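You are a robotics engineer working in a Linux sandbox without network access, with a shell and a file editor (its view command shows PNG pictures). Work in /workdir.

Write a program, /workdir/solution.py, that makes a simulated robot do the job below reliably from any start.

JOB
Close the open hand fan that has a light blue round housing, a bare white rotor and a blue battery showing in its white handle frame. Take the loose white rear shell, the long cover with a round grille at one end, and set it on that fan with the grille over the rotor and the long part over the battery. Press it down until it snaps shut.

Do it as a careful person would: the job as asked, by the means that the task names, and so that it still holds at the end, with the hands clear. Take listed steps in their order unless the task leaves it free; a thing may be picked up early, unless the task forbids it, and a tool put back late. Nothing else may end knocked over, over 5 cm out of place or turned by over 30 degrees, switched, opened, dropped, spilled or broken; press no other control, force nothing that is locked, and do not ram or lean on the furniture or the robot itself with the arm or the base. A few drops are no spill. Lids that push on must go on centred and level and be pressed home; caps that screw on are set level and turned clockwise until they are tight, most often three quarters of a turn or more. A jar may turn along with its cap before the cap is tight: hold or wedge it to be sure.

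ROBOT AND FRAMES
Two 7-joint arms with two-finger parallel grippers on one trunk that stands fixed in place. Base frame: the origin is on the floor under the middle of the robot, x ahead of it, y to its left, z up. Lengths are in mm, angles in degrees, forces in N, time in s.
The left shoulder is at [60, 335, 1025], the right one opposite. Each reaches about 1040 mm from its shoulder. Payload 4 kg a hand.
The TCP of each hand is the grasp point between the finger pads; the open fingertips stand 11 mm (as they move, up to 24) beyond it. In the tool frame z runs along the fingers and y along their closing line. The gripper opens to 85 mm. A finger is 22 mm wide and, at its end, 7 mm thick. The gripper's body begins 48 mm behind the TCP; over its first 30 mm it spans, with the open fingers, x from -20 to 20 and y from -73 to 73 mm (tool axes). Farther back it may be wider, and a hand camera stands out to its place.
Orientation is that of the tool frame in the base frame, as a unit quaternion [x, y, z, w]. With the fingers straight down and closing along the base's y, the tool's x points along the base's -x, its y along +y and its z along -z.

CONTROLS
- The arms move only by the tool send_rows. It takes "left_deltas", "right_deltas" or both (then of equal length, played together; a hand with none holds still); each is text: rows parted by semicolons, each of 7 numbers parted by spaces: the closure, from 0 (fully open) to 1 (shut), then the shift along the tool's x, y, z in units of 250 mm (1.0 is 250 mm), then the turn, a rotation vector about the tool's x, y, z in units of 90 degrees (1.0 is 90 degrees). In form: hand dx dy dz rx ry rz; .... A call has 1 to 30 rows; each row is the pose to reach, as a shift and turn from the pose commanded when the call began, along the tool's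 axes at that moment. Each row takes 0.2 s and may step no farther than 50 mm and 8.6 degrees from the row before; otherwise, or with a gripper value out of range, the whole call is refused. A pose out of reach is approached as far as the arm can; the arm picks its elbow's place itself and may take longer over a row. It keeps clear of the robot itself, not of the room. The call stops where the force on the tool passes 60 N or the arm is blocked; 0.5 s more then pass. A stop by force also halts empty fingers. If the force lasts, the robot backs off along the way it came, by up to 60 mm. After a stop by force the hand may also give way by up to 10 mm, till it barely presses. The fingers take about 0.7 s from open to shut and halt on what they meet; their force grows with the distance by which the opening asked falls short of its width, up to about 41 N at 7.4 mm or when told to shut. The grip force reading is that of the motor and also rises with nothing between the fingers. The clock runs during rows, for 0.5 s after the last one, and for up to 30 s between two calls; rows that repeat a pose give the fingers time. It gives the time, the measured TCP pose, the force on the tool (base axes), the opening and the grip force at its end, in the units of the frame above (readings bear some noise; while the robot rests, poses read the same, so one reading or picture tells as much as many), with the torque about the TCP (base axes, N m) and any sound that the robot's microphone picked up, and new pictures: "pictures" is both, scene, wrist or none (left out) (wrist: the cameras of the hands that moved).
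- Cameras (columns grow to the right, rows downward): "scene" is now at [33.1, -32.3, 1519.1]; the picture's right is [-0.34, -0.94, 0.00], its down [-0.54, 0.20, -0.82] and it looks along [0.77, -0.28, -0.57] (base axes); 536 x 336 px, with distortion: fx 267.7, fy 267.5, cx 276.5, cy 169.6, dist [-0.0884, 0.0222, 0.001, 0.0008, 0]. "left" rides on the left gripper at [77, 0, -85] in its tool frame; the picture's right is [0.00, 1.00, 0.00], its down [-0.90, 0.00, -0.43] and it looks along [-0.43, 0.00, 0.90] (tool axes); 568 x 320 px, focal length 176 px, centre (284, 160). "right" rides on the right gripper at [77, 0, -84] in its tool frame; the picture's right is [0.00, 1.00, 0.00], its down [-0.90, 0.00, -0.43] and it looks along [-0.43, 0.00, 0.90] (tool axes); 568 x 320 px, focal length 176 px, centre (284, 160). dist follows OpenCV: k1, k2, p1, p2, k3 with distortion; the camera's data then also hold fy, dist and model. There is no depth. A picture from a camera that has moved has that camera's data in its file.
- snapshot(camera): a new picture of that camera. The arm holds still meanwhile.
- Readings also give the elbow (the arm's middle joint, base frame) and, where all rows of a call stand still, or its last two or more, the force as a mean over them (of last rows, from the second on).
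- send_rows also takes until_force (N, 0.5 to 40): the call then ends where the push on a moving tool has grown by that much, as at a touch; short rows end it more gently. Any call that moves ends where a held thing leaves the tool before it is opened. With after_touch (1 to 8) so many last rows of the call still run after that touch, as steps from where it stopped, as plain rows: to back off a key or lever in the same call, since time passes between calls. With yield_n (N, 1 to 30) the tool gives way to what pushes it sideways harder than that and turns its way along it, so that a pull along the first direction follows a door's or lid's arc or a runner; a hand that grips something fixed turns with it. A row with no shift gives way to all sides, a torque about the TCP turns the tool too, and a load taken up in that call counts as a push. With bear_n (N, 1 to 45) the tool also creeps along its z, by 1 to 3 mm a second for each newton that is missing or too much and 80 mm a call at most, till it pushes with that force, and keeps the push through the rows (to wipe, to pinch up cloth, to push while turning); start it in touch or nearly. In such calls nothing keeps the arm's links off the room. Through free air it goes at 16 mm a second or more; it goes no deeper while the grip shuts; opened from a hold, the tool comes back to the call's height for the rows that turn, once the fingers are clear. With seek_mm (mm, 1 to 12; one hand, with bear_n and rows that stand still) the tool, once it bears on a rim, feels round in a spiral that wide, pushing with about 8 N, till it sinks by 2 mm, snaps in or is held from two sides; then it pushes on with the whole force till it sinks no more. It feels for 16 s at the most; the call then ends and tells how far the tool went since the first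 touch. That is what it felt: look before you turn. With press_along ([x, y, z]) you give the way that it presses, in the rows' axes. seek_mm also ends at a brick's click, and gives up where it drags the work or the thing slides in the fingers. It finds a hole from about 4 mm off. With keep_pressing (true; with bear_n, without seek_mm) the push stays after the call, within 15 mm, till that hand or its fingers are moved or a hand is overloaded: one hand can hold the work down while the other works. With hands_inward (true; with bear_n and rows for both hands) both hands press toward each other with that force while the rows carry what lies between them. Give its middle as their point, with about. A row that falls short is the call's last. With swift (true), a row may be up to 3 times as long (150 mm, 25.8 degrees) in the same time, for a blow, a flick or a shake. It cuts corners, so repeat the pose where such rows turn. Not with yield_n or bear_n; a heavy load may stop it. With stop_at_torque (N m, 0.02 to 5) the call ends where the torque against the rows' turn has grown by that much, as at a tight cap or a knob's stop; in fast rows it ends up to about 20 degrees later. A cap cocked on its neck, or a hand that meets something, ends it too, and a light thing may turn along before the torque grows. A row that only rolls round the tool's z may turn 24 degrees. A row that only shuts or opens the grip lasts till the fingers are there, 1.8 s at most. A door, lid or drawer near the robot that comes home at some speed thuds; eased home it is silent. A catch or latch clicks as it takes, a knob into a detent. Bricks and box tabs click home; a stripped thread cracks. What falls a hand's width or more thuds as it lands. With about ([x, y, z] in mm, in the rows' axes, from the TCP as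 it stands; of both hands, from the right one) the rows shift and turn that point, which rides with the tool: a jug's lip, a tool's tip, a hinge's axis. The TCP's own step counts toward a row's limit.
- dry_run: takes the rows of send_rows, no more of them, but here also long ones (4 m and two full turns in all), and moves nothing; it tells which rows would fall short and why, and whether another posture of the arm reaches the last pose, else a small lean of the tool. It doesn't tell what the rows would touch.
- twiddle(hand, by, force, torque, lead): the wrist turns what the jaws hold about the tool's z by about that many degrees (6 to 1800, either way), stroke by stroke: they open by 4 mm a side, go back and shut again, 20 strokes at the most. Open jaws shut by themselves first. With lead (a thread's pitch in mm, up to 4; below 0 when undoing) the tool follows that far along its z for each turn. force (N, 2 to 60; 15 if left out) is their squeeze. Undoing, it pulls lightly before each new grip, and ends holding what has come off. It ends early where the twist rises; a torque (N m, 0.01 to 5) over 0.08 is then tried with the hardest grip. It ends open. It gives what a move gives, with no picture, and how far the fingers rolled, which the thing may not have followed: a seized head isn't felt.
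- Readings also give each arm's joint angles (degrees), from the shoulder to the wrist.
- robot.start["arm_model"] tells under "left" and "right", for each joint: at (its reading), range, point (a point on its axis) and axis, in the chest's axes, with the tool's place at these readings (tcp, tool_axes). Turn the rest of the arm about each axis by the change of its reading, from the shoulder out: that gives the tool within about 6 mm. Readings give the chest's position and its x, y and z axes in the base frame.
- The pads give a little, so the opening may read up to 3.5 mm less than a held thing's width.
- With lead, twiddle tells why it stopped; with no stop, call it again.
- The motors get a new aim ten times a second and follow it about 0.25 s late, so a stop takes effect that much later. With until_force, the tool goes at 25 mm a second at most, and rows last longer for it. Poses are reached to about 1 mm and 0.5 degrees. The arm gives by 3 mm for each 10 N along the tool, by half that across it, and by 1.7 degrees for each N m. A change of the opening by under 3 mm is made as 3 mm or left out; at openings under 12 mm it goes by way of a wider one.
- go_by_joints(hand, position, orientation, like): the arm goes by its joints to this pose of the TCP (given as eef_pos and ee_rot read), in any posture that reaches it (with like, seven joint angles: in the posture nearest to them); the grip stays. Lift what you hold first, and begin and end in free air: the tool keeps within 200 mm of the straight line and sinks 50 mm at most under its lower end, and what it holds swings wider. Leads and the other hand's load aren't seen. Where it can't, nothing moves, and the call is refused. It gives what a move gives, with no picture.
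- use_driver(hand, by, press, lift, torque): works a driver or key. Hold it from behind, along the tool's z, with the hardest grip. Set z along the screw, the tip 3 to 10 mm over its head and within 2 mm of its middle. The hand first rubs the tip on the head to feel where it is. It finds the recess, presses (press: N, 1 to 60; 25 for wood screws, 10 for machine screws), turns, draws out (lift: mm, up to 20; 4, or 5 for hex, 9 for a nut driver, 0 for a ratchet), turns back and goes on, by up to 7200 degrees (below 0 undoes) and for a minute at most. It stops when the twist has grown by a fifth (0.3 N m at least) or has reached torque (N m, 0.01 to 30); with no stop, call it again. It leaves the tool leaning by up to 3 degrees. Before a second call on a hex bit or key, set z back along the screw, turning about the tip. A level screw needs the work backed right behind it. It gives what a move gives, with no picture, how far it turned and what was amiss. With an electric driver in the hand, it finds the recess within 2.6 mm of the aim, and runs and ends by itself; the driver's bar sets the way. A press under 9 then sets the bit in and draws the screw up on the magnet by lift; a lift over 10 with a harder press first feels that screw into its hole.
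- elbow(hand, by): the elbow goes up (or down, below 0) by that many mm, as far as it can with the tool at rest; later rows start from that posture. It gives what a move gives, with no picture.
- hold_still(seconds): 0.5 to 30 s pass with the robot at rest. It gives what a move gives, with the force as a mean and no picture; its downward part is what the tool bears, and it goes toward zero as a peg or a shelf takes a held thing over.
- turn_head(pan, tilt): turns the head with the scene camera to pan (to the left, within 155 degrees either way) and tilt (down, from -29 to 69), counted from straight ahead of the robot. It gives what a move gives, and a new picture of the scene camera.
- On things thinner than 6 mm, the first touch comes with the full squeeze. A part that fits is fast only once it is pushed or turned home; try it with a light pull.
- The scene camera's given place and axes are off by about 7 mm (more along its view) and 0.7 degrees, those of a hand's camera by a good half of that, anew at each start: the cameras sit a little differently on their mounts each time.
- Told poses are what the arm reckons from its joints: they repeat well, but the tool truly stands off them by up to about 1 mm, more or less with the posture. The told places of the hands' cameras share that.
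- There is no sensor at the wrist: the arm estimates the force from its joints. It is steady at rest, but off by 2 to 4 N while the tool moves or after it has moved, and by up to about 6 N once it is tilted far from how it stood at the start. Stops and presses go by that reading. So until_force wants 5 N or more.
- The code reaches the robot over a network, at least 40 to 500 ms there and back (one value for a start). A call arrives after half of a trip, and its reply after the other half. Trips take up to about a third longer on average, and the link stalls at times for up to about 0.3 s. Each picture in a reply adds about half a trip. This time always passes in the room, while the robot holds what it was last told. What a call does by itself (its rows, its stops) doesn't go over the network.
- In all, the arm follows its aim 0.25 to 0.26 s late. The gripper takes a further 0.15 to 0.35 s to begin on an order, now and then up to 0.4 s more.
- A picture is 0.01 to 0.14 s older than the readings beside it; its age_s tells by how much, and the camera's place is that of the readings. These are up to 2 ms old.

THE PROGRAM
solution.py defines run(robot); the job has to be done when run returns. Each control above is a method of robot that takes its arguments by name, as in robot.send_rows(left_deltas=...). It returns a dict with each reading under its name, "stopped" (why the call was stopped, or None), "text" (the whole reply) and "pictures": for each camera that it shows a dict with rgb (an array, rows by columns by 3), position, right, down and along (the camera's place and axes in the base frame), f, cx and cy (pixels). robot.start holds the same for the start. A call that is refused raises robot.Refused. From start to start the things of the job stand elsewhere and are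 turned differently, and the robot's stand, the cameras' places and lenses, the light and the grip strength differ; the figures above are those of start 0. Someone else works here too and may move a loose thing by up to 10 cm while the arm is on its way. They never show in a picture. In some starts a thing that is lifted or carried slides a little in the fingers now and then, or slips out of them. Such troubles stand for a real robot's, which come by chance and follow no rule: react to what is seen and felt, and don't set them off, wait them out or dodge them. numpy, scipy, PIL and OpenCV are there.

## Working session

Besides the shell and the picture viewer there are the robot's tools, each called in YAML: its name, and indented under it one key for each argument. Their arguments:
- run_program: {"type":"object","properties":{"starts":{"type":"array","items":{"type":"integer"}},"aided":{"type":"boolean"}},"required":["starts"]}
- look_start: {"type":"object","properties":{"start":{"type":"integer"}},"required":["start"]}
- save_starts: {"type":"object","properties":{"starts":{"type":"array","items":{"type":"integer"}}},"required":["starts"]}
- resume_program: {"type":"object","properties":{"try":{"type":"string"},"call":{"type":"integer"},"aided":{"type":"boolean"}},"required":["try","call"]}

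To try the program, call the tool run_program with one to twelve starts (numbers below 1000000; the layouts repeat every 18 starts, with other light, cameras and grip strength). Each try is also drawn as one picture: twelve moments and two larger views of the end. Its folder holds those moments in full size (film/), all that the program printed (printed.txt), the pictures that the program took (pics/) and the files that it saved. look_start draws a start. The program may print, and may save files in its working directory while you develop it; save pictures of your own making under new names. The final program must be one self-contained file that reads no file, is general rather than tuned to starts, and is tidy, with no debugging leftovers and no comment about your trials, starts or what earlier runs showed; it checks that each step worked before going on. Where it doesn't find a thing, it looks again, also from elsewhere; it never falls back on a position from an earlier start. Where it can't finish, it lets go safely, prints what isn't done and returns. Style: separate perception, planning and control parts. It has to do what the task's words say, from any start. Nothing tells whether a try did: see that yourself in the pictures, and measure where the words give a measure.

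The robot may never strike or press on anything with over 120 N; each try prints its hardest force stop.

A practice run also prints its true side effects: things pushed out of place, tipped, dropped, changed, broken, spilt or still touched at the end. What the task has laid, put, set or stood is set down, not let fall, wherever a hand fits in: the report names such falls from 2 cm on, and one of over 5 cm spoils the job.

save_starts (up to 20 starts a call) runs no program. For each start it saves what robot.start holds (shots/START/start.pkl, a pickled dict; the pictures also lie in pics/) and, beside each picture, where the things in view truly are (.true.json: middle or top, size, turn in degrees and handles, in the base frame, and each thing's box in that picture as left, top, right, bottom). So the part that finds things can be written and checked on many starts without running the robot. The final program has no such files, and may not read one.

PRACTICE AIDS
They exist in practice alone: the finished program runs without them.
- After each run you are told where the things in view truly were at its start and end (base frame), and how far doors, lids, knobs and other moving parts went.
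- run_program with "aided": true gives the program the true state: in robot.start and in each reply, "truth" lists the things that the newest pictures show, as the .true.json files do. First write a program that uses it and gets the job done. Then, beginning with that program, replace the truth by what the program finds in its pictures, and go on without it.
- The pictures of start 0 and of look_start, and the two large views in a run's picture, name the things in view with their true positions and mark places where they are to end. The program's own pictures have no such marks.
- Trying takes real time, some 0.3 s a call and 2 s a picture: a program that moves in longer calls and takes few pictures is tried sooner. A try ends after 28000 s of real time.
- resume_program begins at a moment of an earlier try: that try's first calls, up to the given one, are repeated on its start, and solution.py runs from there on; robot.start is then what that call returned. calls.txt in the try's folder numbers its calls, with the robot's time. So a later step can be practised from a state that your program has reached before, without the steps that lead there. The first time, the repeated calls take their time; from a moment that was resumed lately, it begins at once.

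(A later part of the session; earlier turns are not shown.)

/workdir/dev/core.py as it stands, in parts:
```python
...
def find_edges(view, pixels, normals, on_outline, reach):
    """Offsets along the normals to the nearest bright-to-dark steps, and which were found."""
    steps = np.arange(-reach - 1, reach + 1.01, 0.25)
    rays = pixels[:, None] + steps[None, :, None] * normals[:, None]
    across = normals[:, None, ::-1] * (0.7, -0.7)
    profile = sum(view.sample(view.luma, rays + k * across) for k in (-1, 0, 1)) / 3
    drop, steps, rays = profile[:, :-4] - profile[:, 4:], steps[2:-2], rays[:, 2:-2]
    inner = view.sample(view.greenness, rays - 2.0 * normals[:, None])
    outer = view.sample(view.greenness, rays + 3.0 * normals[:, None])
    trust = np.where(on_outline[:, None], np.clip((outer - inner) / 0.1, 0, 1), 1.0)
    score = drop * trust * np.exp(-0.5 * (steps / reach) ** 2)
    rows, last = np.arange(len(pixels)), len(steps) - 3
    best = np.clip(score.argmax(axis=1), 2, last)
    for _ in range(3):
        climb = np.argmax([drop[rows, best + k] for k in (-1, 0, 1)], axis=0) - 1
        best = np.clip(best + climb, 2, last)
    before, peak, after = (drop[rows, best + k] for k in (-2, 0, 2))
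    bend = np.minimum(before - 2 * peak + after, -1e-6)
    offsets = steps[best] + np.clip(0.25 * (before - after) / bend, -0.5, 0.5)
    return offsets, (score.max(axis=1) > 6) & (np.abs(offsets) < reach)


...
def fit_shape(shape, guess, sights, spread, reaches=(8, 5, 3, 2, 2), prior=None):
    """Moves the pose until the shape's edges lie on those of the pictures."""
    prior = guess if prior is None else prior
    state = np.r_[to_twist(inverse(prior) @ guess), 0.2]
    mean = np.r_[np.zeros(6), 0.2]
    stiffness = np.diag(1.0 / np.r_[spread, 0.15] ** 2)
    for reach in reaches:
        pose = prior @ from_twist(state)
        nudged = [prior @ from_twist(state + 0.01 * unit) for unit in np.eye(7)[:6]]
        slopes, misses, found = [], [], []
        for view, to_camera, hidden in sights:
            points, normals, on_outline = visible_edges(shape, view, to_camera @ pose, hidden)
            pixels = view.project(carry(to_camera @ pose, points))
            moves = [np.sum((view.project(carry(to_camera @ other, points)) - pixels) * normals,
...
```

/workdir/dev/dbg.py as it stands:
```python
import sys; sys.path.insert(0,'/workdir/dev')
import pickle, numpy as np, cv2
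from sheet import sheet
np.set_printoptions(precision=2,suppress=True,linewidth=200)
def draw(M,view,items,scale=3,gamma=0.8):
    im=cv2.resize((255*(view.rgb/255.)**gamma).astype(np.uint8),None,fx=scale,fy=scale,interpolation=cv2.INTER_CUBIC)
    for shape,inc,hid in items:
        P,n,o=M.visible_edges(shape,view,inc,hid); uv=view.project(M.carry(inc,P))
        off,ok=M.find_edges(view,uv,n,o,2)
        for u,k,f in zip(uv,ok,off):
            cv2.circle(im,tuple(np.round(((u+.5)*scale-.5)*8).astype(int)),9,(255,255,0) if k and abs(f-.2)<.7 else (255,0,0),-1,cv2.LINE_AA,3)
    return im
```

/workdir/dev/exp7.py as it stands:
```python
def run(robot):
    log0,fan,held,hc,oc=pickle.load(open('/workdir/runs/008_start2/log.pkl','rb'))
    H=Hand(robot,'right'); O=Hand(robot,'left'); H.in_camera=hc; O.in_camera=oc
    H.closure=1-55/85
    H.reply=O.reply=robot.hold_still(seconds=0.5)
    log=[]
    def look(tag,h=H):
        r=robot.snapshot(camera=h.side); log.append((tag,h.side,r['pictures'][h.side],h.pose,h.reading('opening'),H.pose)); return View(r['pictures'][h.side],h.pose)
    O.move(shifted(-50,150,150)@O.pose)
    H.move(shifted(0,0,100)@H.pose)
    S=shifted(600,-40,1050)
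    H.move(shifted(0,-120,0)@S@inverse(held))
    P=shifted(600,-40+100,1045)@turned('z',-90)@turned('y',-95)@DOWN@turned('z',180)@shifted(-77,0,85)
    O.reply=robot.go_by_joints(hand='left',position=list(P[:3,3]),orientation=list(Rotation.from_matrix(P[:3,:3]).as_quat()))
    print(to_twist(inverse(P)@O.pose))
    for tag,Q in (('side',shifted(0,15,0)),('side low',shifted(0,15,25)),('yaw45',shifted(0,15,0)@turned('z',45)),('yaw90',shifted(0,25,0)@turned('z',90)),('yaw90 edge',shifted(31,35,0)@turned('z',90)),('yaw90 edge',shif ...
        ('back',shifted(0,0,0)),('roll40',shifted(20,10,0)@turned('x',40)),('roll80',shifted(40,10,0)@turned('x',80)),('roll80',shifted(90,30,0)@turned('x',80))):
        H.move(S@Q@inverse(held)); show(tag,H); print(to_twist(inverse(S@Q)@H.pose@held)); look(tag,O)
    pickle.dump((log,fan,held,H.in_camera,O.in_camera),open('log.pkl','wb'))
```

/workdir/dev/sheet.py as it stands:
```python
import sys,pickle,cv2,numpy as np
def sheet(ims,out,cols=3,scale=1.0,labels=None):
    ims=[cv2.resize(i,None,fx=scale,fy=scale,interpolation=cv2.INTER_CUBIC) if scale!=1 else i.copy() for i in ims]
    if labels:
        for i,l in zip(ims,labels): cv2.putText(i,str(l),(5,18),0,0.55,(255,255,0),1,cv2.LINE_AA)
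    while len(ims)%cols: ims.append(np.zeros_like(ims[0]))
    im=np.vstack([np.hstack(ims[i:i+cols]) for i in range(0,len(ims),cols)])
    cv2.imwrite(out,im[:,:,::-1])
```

```bash
cd /workdir/dev && cat > p1.py <<'E'
"""Closes the open hand fan: sets the loose rear shell on it and presses it until it snaps shut.

Lengths are in mm, angles in degrees, forces in N; poses are 4x4 matrices in the base frame.
The frame of the fan or the shell has its origin on the axis of the round head, level with the
seam between the two; x runs from tail to head and z points to the grille. When the fan is shut,
the two frames coincide.
"""
import itertools
from dataclasses import dataclass, field

import cv2
import numpy as np
from scipy.ndimage import gaussian_filter, map_coordinates
from scipy.spatial.transform import Rotation


# ======================================================================== geometry

def frame(shift=(0, 0, 0), turn=None):
    pose = np.eye(4)
    pose[:3, 3] = shift
    if turn is not None:
        pose[:3, :3] = turn.as_matrix()
    return pose


def shifted(x=0.0, y=0.0, z=0.0):
    return frame((x, y, z))


def turned(axis, degrees):
    return frame(turn=Rotation.from_euler(axis, degrees, degrees=True))


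def from_twist(twist):
    return frame(twist[:3], Rotation.from_rotvec(twist[3:6], degrees=True))


def to_twist(pose):
    return np.r_[pose[:3, 3], Rotation.from_matrix(pose[:3, :3]).as_rotvec(degrees=True)]


def inverse(pose):
    return np.linalg.inv(pose)


def carry(pose, points):
    """The points (n x 3) moved by a pose, or by each of a stack of poses."""
    return np.asarray(points, float) @ np.swapaxes(pose[..., :3, :3], -1, -2) + pose[..., None, :3, 3]


def heading(pose):
    return np.degrees(np.arctan2(pose[1, 0], pose[0, 0]))


def distance(pose, other):
    return np.linalg.norm(pose[..., :3, 3] - other[..., :3, 3], axis=-1)


def lattice(xs, ys, zs):
    return np.stack(np.meshgrid(xs, ys, zs, indexing='ij'), axis=-1).reshape(-1, 3).astype(float)


def line(start, end, count=20):
    return np.linspace(start, end, count)


def arc(radius, z, first=0.0, last=360.0, count=64):
    angles = np.radians(np.linspace(first, last, count, endpoint=False))
    return np.c_[radius * np.cos(angles), radius * np.sin(angles), np.full(count, z)]


def bar(first_x, last_x, half_profile):
    return np.array([(x, side * y, z) for x in (first_x, last_x)
                     for y, z in half_profile for side in (1, -1)], float)


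def cylinder(radius, bottom, top):
    return np.vstack([arc(radius, bottom), arc(radius, top)])


# ======================================================================== models of parts and hand

@dataclass
class Shape:
    """What a thing looks like. Solids and screens are convex and given by their corners."""
    solids: list = field(default_factory=list)   # bodies whose outlines are matched
    screens: list = field(default_factory=list)  # bodies that only hide edges
    creases: list = field(default_factory=list)  # further edges, bright on their left
    marks: list = field(default_factory=list)    # (colour, points); the first one leads the search
    height: float = 0.0                          # of the origin, lying on the bench
    tilt: float = 0.0                            # head up, lying on the bench

    def resting(self, x, y, bench, yaw):
        return shifted(x, y, bench + self.height) @ turned('z', yaw) @ turned('y', -self.tilt)


def surroundings(head_z, handle_z):
    return np.vstack([arc(39, head_z, -130, 150, 14),
                      lattice(np.linspace(-125, -50, 6), (-25, 25), [handle_z])])


SHELL = Shape(
    solids=[np.vstack([cylinder(30.0, 32.9, 33.6), cylinder(29.3, 0.0, 1.0)]),
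            bar(-124.3, -20, [(17, 0), (17, 7), (14.9, 9.5), (12.8, 12)]),
            bar(-130.2, -120, [(10.4, 0), (10.4, 12.3)])],
    screens=[bar(-3, 3, [(31.5, -15), (31.5, 14)])],
    marks=[('pale', np.vstack([arc(8, 33, count=4), arc(27, 33, count=14)])),
           ('pale', lattice(np.linspace(-122, -40, 7), (-12, 0, 12), [11])),
           ('bare', surroundings(22, 6))],
    height=13.6, tilt=6.25)
FAN = Shape(
    solids=[cylinder(29.35, -25.5, 0.0), cylinder(27.0, 0.0, 3.6),
            bar(-130.2, -20, [(17, 0), (17, -8.8), (11.5, -12.8)])],
    screens=[cylinder(21.0, 4, 17.4), bar(-127, -52, [(9, 0), (4, 9)])],
    marks=[('azure', lattice(np.linspace(-113, -58, 7), (-4, 4), [2])),
           ('pale', np.vstack([arc(5, 15, count=4), arc(14, 12, count=8)])),
           ('pale', arc(26, 2, count=14)),
           ('bare', surroundings(-8, -4))],
    height=28.9, tilt=7.3)
E
cat > p2.py <<'E'


def pad_shape(opening):
    """The edges of the open finger pads, in the tool's frame."""
    edges = []
    for side in (1, -1):
        y = side * opening / 2
        for edge in (line((-11, y, -20), (-11, y, 7)), line((-8, y, 11), (8, y, 11), 12),
                     line((11, y + side * 1.3, 8), (11, y + side * 1.3, -22))):
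            edges.append(edge[::-side])
    return Shape(creases=edges)


def finger_solids(opening):
    inner = opening / 2
    profile = ((inner, 24), (inner + 8, 24), (inner, -30), (inner + 25, -30))
    return [np.array([(x, side * y, z) for x in (-11.5, 11.5) for y, z in profile]) for side in (1, -1)]


# ======================================================================== perception

def ramp(values, low, high):
    return np.clip((values - low) / (high - low), 0, 1)


class View:
    """A hand camera's picture, with the tool's pose and the opening when it was taken."""

    def __init__(self, camera, picture, tool, opening):
        self.camera, self.tool, self.opening = camera, tool, opening
        self.rgb = picture['rgb'].astype(np.float32)
        red, green, blue = np.moveaxis(self.rgb, 2, 0)
        self.luma = gaussian_filter(0.299 * red + 0.587 * green + 0.114 * blue, 0.5)
        self.greenness = gaussian_filter((green - 0.65 * red - 0.35 * blue) / (green + 15), 1.0)
        azure = gaussian_filter(ramp(blue - red, 75, 125), 0.7)
        self.colours = {'azure': azure,
                        'pale': gaussian_filter(ramp(red / (green + 25), 0.55, 0.72), 0.7),
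                        'bare': ramp(self.greenness, 0.10, 0.20) * (1 - azure)}
        self.focal = picture['f']
        self.centre = np.array([picture['cx'], picture['cy']]) - 0.5
        self.size = np.array(self.luma.shape[::-1])

    @property
    def to_camera(self):
        return self.camera.tool_in_camera @ inverse(self.tool)

    def project(self, points):
        return points[..., :2] / np.maximum(points[..., 2:], 1.0) * self.focal + self.centre

    def shows(self, pixels, border=3):
        return np.all((pixels > border) & (pixels < self.size - 1 - border), axis=-1)

    def sample(self, image, pixels):
        return map_coordinates(image, [pixels[..., 1], pixels[..., 0]], order=1, mode='nearest')

    def colour_at(self, colour, points):
        """How much of the colour is seen at these points of the base frame, from 0 to 1."""
        pixels = self.project(carry(self.to_camera, points))
        return self.sample(self.colours[colour], pixels) * self.shows(pixels, 0)

    def sight(self, in_front=()):
        """What a fit needs: the view, its transform and the regions that fingers and solids hide."""
        solids = [carry(self.tool, finger) for finger in finger_solids(self.opening)] + list(in_front)
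        regions = [self.project(carry(self.to_camera, solid)) for solid in solids]
        return self, self.to_camera, [pixels[hull_order(pixels)] for pixels in regions]


class Camera:
    """A hand camera. It finds its own place on the hand from the open finger pads."""

    def __init__(self, picture, tool, opening):
        axes = np.column_stack([picture['right'], picture['down'], picture['along']])
        self.told = inverse(frame(picture['position'], Rotation.from_matrix(axes))) @ tool
        self.tool_in_camera = self.told
        self.pad_views = []
        self.view(picture, tool, opening)

    def view(self, picture, tool, opening):
        view = View(self, picture, tool, opening)
        if opening > 84 and len(self.pad_views) < 4:
            self.pad_views.append(view)
            self.calibrate()
        return view

    def calibrate(self):
        first = self.pad_views[0]
        pads = pad_shape(first.opening)
        points, normals, _ = visible_edges(pads, first, self.told)
        shifts = lattice(*[np.arange(-13.5, 14, 1.5)] * 3)
        pixels = first.project(carry(self.told, points)[None] + shifts[:, None])
        shade = np.log(gaussian_filter(np.mean([view.luma for view in self.pad_views], axis=0), 0.8) + 20)
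        contrast = first.sample(shade, pixels - 1.2 * normals) - first.sample(shade, pixels + 1.2 * normals)
        guess = frame(shifts[np.clip(contrast, 0, 0.35).mean(axis=1).argmax()]) @ self.told
        self.tool_in_camera = fit_shape(pads, guess, [(view, np.eye(4), ()) for view in self.pad_views],
                                        (6, 6, 6, 0.15, 0.15, 0.15), (3, 2, 2), prior=self.told).pose


def hull_order(pixels):
    return cv2.convexHull(pixels.astype(np.float32), returnPoints=False)[:, 0]


def within(hull, pixels, margin):
    sides = np.roll(hull, -1, axis=0) - hull
    normals = np.c_[sides[:, 1], -sides[:, 0]]
    normals /= np.linalg.norm(normals, axis=1)[:, None] + 1e-9
    return (pixels @ normals.T - np.sum(hull * normals, axis=1)).max(axis=1) < margin


def visible_edges(shape, view, in_camera, hidden=()):
    """Points on the shape's edges, their normals in the picture and which are on its outline."""
    def project(points):
        return view.project(carry(in_camera, points))

    rims = [solid[hull_order(project(solid))] for solid in shape.solids]
    screens = [project(screen)[hull_order(project(screen))] for screen in shape.screens]
    chains = [(np.vstack([rim, rim[:1]]), [project(other) for other in rims if other is not rim])
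              for rim in rims] + [(crease, []) for crease in shape.creases]
    points, normals, on_outline = [], [], []
    for index, (chain, others) in enumerate(chains):
        steps = np.diff(project(chain), axis=0)
        lengths = np.linalg.norm(steps, axis=1) + 1e-9
        along = np.r_[0, np.cumsum(lengths)]
        at = np.linspace(0, along[-1], int(np.clip(along[-1] / 2.5, 4, 400)) + 2)[1:-1]
        piece = np.searchsorted(along, at) - 1
        share = ((at - along[piece]) / lengths[piece])[:, None]
        found = chain[piece] * (1 - share) + chain[piece + 1] * share
        pixels = project(found)
        keep = view.shows(pixels) & (carry(in_camera, found)[:, 2] > 20)
        for hulls, margin in ((others, 0.3), (screens, 0.7), (hidden, 2.5)):
            for hull in hulls:
                keep &= ~within(hull, pixels, margin)
        points.append(found[keep])
        normals.append((steps[piece, ::-1] * (1, -1) / lengths[piece, None])[keep])
        on_outline.append(np.full(keep.sum(), index < len(rims)))
    return np.vstack(points), np.vstack(normals), np.concatenate(on_outline)


def find_edges(view, pixels, normals, on_outline, reach):
    """Offsets along the normals to the nearest bright-to-dark steps, and which were found."""
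    steps = np.arange(-reach - 1, reach + 1.01, 0.25)
    rays = pixels[:, None] + steps[None, :, None] * normals[:, None]
    across = normals[:, None, ::-1] * (0.7, -0.7)
    profile = sum(view.sample(view.luma, rays + k * across) for k in (-1, 0, 1)) / 3
    drop, steps, rays = profile[:, :-4] - profile[:, 4:], steps[2:-2], rays[:, 2:-2]
    inner = view.sample(view.greenness, rays - 2.0 * normals[:, None])
    outer = view.sample(view.greenness, rays + 3.0 * normals[:, None])
    trust = np.where(on_outline[:, None], ramp(outer - inner, 0, 0.1), 1.0)
    score = drop * trust * np.exp(-0.5 * (steps / reach) ** 2)
    rows, last = np.arange(len(pixels)), len(steps) - 3
    best = np.clip(score.argmax(axis=1), 2, last)
    for _ in range(3):
        climb = np.argmax([drop[rows, best + k] for k in (-1, 0, 1)], axis=0) - 1
        best = np.clip(best + climb, 2, last)
    before, peak, after = (drop[rows, best + k] for k in (-2, 0, 2))
    bend = np.minimum(before - 2 * peak + after, -1e-6)
    offsets = steps[best] + np.clip(0.25 * (before - after) / bend, -0.5, 0.5)
    return offsets, (score.max(axis=1) > 6) & (np.abs(offsets) < reach)


@dataclass
class Fit:
    pose: np.ndarray
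    support: float  # the share of the expected edges that the pictures show


def fit_shape(shape, guess, sights, spread, reaches=(5, 3, 2, 2), prior=None):
    """Moves the pose until the shape's edges lie on those of the pictures.

    Spread is the pose's uncertainty about the prior, as a twist; reaches are the search widths in
    pixels, round by round. A seventh unknown takes up the bloom of bright edges.
    """
    prior = guess if prior is None else prior
    state = np.r_[to_twist(inverse(prior) @ guess), 0.2]
    mean = np.r_[np.zeros(6), 0.2]
    stiffness = np.diag(1.0 / np.r_[spread, 0.15] ** 2)
    for reach in reaches:
        pose = prior @ from_twist(state)
        nudged = [prior @ from_twist(state + 0.01 * unit) for unit in np.eye(7)[:6]]
        slopes, misses, found = [], [], []
        for view, to_camera, hidden in sights:
            points, normals, on_outline = visible_edges(shape, view, to_camera @ pose, hidden)
            pixels = view.project(carry(to_camera @ pose, points))
            moves = [np.sum((view.project(carry(to_camera @ other, points)) - pixels) * normals,
                            axis=1) / 0.01 for other in nudged]
            offsets, seen = find_edges(view, pixels, normals, on_outline, reach)
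            slopes.append(np.column_stack(moves + [np.ones(len(points))]))
            misses.append(offsets - state[6])
            found.append(seen)
        slopes, misses, found = np.vstack(slopes), np.concatenate(misses), np.concatenate(found)
        step = np.zeros(7)
        for softness in np.geomspace(reach / 2, reach / 7, 12):
            weights = found / (1 + ((slopes @ step - misses) / softness) ** 2) / 0.6 ** 2
            normal = slopes.T @ (slopes * weights[:, None]) + stiffness
            step = np.linalg.solve(normal, slopes.T @ (weights * misses) + stiffness @ (mean - state))
        state += step
    matched = found & (np.abs(slopes @ step - misses) < 0.7)
    return Fit(prior @ from_twist(state), matched.sum() / max(len(matched), 40))


def likeness(shape, poses, views):
    """How well the colours in the views suit the shape at each of the poses, from 0 to 1."""
    scores = [np.mean([view.colour_at(colour, carry(poses, points)) for view in views], axis=(0, -1))
              for colour, points in shape.marks]
    return np.prod(scores, axis=0) ** (1 / len(scores))


def polish(shape, pose, views, free_height):
    """The most alike pose nearby, by ever finer shifts on the bench and turns about the middle."""
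    moves = np.array(list(itertools.product((0, -1, 1), (0, -1, 1), (0, -1, 1) if free_height else (0,),
                                            (0,), (0,), (0, -0.7, 0.7))))
    for size in (5, 5, 3, 3, 1.5, 1.5, 0.8):
        middle = frame(carry(pose, [(-50, 0, 0)])[0])
        poses = np.array([middle @ from_twist(size * move) @ inverse(middle) @ pose for move in moves])
        pose = poses[likeness(shape, poses, views).argmax()]
    return pose


def search(shape, views, levels):
    """Poses at which the shape seems to lie on one of these levels, the most alike first."""
    colour, points = shape.marks[0]
    anchor = carry(shape.resting(0, 0, 0, 0), points).mean(axis=0)
    places = lattice(np.arange(400, 1100, 8), np.arange(-700, 700, 8), np.asarray(levels) + anchor[2])
    places = places[np.mean([view.colour_at(colour, places) for view in views], axis=0) > 0.6]
    turns = np.array([turned('z', yaw) @ frame(-anchor) @ shape.resting(0, 0, 0, 0) for yaw in range(0, 360, 10)])
    poses = np.tile(turns, (len(places), 1, 1))
    poses[:, :3, 3] += np.repeat(places, len(turns), axis=0)
    scores = likeness(shape, poses, views)
    found = []
    while len(found) < 4 and np.any(scores > 0.5):
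        best = poses[scores.argmax()]
        scores[distance(poses, best) < 60] = 0
        found.append(polish(shape, best, views, len(levels) > 1))
    return sorted(found, key=lambda pose: -likeness(shape, pose, views))
E
cat > t8.py <<'E'
from dbg import *
import time,types
M=types.ModuleType('M'); sys.modules['M']=M; exec(open('p1.py').read()+open('p2.py').read(),M.__dict__); globals().update({k:v for k,v in M.__dict__.items() if k[0]!='_'})
for s in (18,21,23,24,29,30):
    log,truth=pickle.load(open(f'../runs/018_start{s}/log.pkl','rb'))
    th={t['name']:t for t in truth}
    c=th['rear shell']['centre']; shell=SHELL.resting(c[0]+50.5,c[1],760,0)
    c=th['handle frame']['centre']; fan=FAN.resting(c[0]+50.5,c[1]+2,760,2)
    cams={log[i][1]:Camera(*log[i][2:]) for i in (0,1)}
    V=[cams[l[1]].view(*l[2:]) for l in log[2:]]
    for vs in (V[:2],V[2:]):
      for nm,shape,tr,lv in (('fan',FAN,fan,np.arange(600,950,8)),('shell',SHELL,shell,[760])):
        t=time.time(); c=search(shape,vs,lv); t=time.time()-t
        for p in c:
            f=fit_shape(shape,p,[v.sight() for v in vs],(5,5,5,.3,.3,4),(3,2,2))
            print(s,nm,f'{t:.1f}s',round(likeness(shape,p,vs),2),to_twist(inverse(tr)@p)[[0,1,2,5]],to_twist(inverse(tr)@f.pose)[[0,1,2,5]],round(f.support,2),round(likeness(shape,f.pose,vs),2))
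E
python3 t8.py
```

```text
18 fan 0.2s 0.96 [-4.77  1.18  3.33  0.65] [-1.48  0.46  5.02 -0.25] 0.85 0.92
18 shell 1.1s 0.93 [ 1.09  0.3  -0.12  0.  ] [-2.35 -1.18  4.14 -0.23] 0.82 0.95
18 shell 1.1s 0.8 [ -60.21 -346.54    6.59 -177.4 ] [ -56.25 -346.4     6.89  176.85] 0.18 0.77
18 shell 1.1s 0.79 [-122.88   -7.73   13.46 -174.07] [-121.67   -8.08   18.12 -172.45] 0.2 0.75
18 shell 1.1s 0.75 [  83.99 -328.39   -9.2    12.03] [  89.3  -336.27   -7.3     7.7 ] 0.22 0.7
18 fan 0.2s 0.67 [ 27.19 784.23 -15.88  59.4 ] [ 28.5  789.77 -10.9   63.02] 0.63 0.55
18 fan 0.2s 0.65 [-23.91 795.23  15.36  88.33] [-24.32 793.54  17.56  88.07] 0.17 0.65
18 fan 0.2s 0.64 [  4.36 829.17 -32.01  90.26] [  4.32 831.88 -30.42  89.42] 0.16 0.63
18 fan 0.2s 0.6 [ -56.02  669.38   -8.25 -130.44] [ -51.56  665.62   -6.79 -128.34] 0.14 0.56
18 shell 0.5s 0.88 [ 1.38 -1.53 -0.15 -0.84] [-2.37  0.51  2.39  0.31] 0.96 0.85
18 shell 0.5s 0.75 [148.27 104.03 -16.24 105.87] [157.81 103.87 -11.39  99.38] 0.27 0.66
18 shell 0.5s 0.74 [  62.67  383.49   -6.86 -170.52] [  64.4   384.17   -7.31 -172.57] 0.14 0.73
18 shell 0.5s 0.72 [ 151.92  -22.58  -16.64 -104.82] [160.81 -23.96 -11.76 -97.76] 0.34 0.62
21 fan 0.2s 0.96 [-0.95  0.65  0.12  0.45] [-0.59 -0.59  2.81 -0.27] 0.81 0.95
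21 shell 1.2s 0.91 [-0.21 -1.93  0.02 -0.49] [ 0.27 -1.08  1.24 -0.16] 0.82 0.91
21 shell 1.2s 0.77 [-122.26  -16.38   13.39 -165.45] [-119.32  -14.96   16.04 -167.28] 0.25 0.73
21 shell 1.2s 0.76 [-119.72 -339.88   13.11  172.12] [-120.5  -344.28   10.73  173.41] 0.26 0.75
21 shell 1.2s 0.74 [  26.76 -340.2    -2.93    7.02] [  34.33 -348.71   -5.87    2.58] 0.26 0.72
21 fan 0.2s 0.72 [ 26.9  789.25 -21.59  61.  ] [ 29.06 793.64 -15.67  62.49] 0.6 0.57
21 fan 0.2s 0.68 [ -52.95  660.89   -2.79 -123.93] [ -47.09  658.9    -0.71 -120.67] 0.35 0.63
21 fan 0.2s 0.65 [-17.38 786.38   9.59  86.25] [-14.33 789.89  13.15  83.24] 0.14 0.63
21 shell 0.4s 0.92 [ 2.58  0.   -0.28  0.  ] [-1.36  0.14  2.79 -0.05] 0.92 0.92
21 shell 0.4s 0.76 [148.76  94.33 -16.29 105.87] [156.77  91.41  -8.3   98.73] 0.34 0.65
21 shell 0.4s 0.74 [140.11   0.98 -15.35 131.11] [142.74   1.27 -12.56 132.26] 0.17 0.7
21 shell 0.4s 0.72 [177.12 303.25 -19.4  115.81] [177.14 305.19 -17.68 114.35] 0.18 0.72
23 fan 0.2s 0.95 [-1.53  1.38  0.9   0.45] [-0.8   1.42  3.44  0.07] 0.86 0.92
23 shell 1.2s 0.94 [-1.1  -0.19  0.12 -0.56] [-1.59  0.09  2.01 -0.04] 0.9 0.93
23 shell 1.2s 0.79 [-120.59  -14.62   13.21 -167.6 ] [-118.34  -12.94   18.7  -169.14] 0.26 0.73
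23 shell 1.2s 0.78 [ -87.35 -305.91    9.57   88.98] [ -83.91 -308.38    4.09   87.98] 0.17 0.76
23 shell 1.2s 0.75 [ -86.35 -409.87    9.46  -87.93] [ -86.73 -412.89   11.48  -90.66] 0.18 0.7
23 fan 0.2s 0.69 [ 28.91 792.48 -22.56  61.  ] [ 31.5  795.53 -20.79  62.77] 0.53 0.63
23 fan 0.2s 0.66 [-23.49 784.43  19.14  86.25] [-20.6  789.34  22.22  83.92] 0.15 0.63
23 fan 0.2s 0.64 [  3.59 832.15 -18.81  86.25] [  9.57 835.6  -15.21  82.04] 0.2 0.58
23 fan 0.2s 0.63 [ -44.    659.29   -6.97 -118.03] [ -43.92  659.88   -8.36 -120.29] 0.34 0.61
23 shell 0.5s 0.93 [ 1.88 -0.3  -0.21  0.  ] [-0.25  0.72  1.91  0.16] 0.92 0.92
23 shell 0.5s 0.76 [148.04  99.34 -16.21 177.4 ] [150.23  96.94 -12.84 176.21] 0.07 0.72
23 shell 0.5s 0.72 [ 144.06   47.99  -15.78 -132.21] [ 143.86   47.11  -16.22 -132.58] 0.05 0.71
23 shell 0.5s 0.71 [  65.38  382.27   -7.16 -167.11] [  67.58  382.63   -8.68 -169.7 ] 0.18 0.69
24 fan 0.2s 0.97 [-1.25 -3.07 -1.35 -0.39] [ 0.7  -3.19  1.27 -0.57] 0.92 0.94
24 shell 1.2s 0.94 [ 1.78 -2.87 -0.19  0.49] [ 1.19 -2.36 -1.23 -0.48] 0.91 0.93
24 shell 1.2s 0.78 [ -57.22 -353.14    6.27 -177.05] [ -51.29 -355.21    3.55  178.87] 0.23 0.75
24 shell 1.2s 0.75 [ -51.98 -459.29    5.69  -90.02] [ -50.11 -463.02   10.52  -92.41] 0.26 0.69
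24 shell 1.2s 0.74 [  89.63 -338.82   -9.82    7.45] [  96.62 -344.17  -12.13    6.12] 0.24 0.72
24 fan 0.2s 0.65 [-17.7  783.42  17.39  86.25] [-15.5  789.59  17.48  84.33] 0.18 0.63
24 fan 0.2s 0.65 [  6.91 817.5  -27.4   87.29] [ 13.17 815.94 -22.02  81.1 ] 0.19 0.62
24 fan 0.2s 0.65 [ -47.87  665.57  -11.21 -126.36] [ -39.38  662.36   -7.91 -121.62] 0.34 0.59
24 fan 0.2s 0.62 [ 30.41 783.62 -18.01  60.8 ] [ 30.84 788.16  -8.6   61.92] 0.74 0.48
24 shell 0.5s 0.93 [ 2.54 -5.12 -0.28 -2.09] [-0.37 -3.1   1.01 -0.42] 0.94 0.92
24 shell 0.5s 0.75 [151.07  95.35 -16.54 176.01] [151.23  92.86 -14.2  173.42] 0.15 0.7
24 shell 0.5s 0.74 [  68.61  380.58   -7.51 -168.64] [  72.19  379.6   -10.65 -166.46] 0.15 0.74
24 shell 0.5s 0.72 [151.17  -8.37 -16.56 127.63] [155.44 -10.51 -17.23 128.27] 0.12 0.7
29 fan 0.2s 0.95 [-1.35  1.67  0.68  0.45] [1.39 0.62 1.32 0.08] 0.77 0.93
29 shell 1.1s 0.94 [ 1.08  0.09 -0.12 -1.04] [-0.06  0.04  3.16 -0.12] 0.78 0.94
29 shell 1.1s 0.78 [ -94.8  -319.14   10.38 -177.05] [ -91.11 -320.22    8.83  178.49] 0.18 0.76
29 shell 1.1s 0.74 [  60.1  -306.74   -6.58    6.61] [  59.92 -312.13  -10.05    6.48] 0.2 0.73
29 shell 1.1s 0.73 [ 185.71   74.66  -20.34 -111.99] [ 184.53   74.78  -20.52 -114.66] 0.18 0.72
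29 fan 0.2s 0.68 [ 28.11 788.33 -18.22  61.  ] [ 30.47 792.37 -17.11  63.38] 0.61 0.61
29 fan 0.2s 0.64 [-17.04 796.17  11.76  85.76] [-15.32 794.95  16.07  84.02] 0.19 0.63
29 fan 0.2s 0.64 [  5.8  833.43 -22.72  87.62] [ 10.01 833.97 -18.2   84.12] 0.17 0.61
29 fan 0.2s 0.63 [ -54.82  667.29   -4.77 -128.5 ] [ -43.88  666.62   -0.45 -122.58] 0.36 0.56
29 shell 0.4s 0.9 [-1.21  1.59  0.13 -1.04] [-1.07 -0.02 -0.04  0.17] 0.88 0.88
29 shell 0.4s 0.75 [146.29 107.5  -16.02 171.22] [144.56 102.82  -9.76 172.49] 0.16 0.72
29 shell 0.4s 0.74 [203.96  74.71 -22.34 -99.06] [212.34  71.74 -19.63 -99.13] 0.32 0.58
29 shell 0.4s 0.72 [ 145.4    62.96  -15.92 -136.52] [ 144.62   60.27  -15.09 -136.46] 0.12 0.71
30 fan 0.1s 0.96 [-2.25  1.22  1.5  -0.11] [0.03 0.47 2.07 0.04] 0.92 0.95
30 shell 0.7s 0.94 [-0.41  0.57  0.04 -0.49] [-0.11  0.04  2.   -0.  ] 0.93 0.94
30 shell 0.7s 0.76 [-104.04   -8.52   11.39 -171.43] [-101.28   -6.32   12.38 -171.1 ] 0.24 0.72
30 shell 0.7s 0.75 [  16.5  -325.67   -1.81   12.52] [  18.17 -337.01   -2.03    7.85] 0.22 0.72
30 shell 0.7s 0.73 [ 157.11   51.12  -17.21 -126.79] [ 156.55   48.74  -20.31 -128.83] 0.14 0.72
30 fan 0.2s 0.67 [ 31.57 793.54 -22.9   60.25] [ 31.11 795.19 -10.78  62.16] 0.57 0.47
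30 fan 0.2s 0.65 [  2.34 831.35 -29.84  88.33] [  0.64 835.28 -28.64  89.33] 0.14 0.61
30 fan 0.2s 0.65 [ -9.98 796.18   5.51  85.2 ] [ -8.13 796.39   8.79  82.26] 0.16 0.62
30 fan 0.2s 0.59 [ -50.54  667.56   -8.14 -125.52] [ -41.    667.69   -0.46 -120.89] 0.4 0.5
30 shell 0.4s 0.74 [208.75  70.7  -22.86 -97.53] [210.39  70.93 -22.67 -95.9 ] 0.24 0.73
30 shell 0.4s 0.73 [159.13 103.8  -17.43 171.91] [163.17 102.29 -12.45 172.18] 0.14 0.68
30 shell 0.4s 0.7 [ 158.98   46.62  -17.41 -126.24] [ 157.96   44.39  -18.66 -127.06] 0.09 0.69
30 shell 0.4s 0.68 [266.19  34.94 -29.15 -68.54] [263.38  36.69 -28.91 -70.54] 0.11 0.67
```

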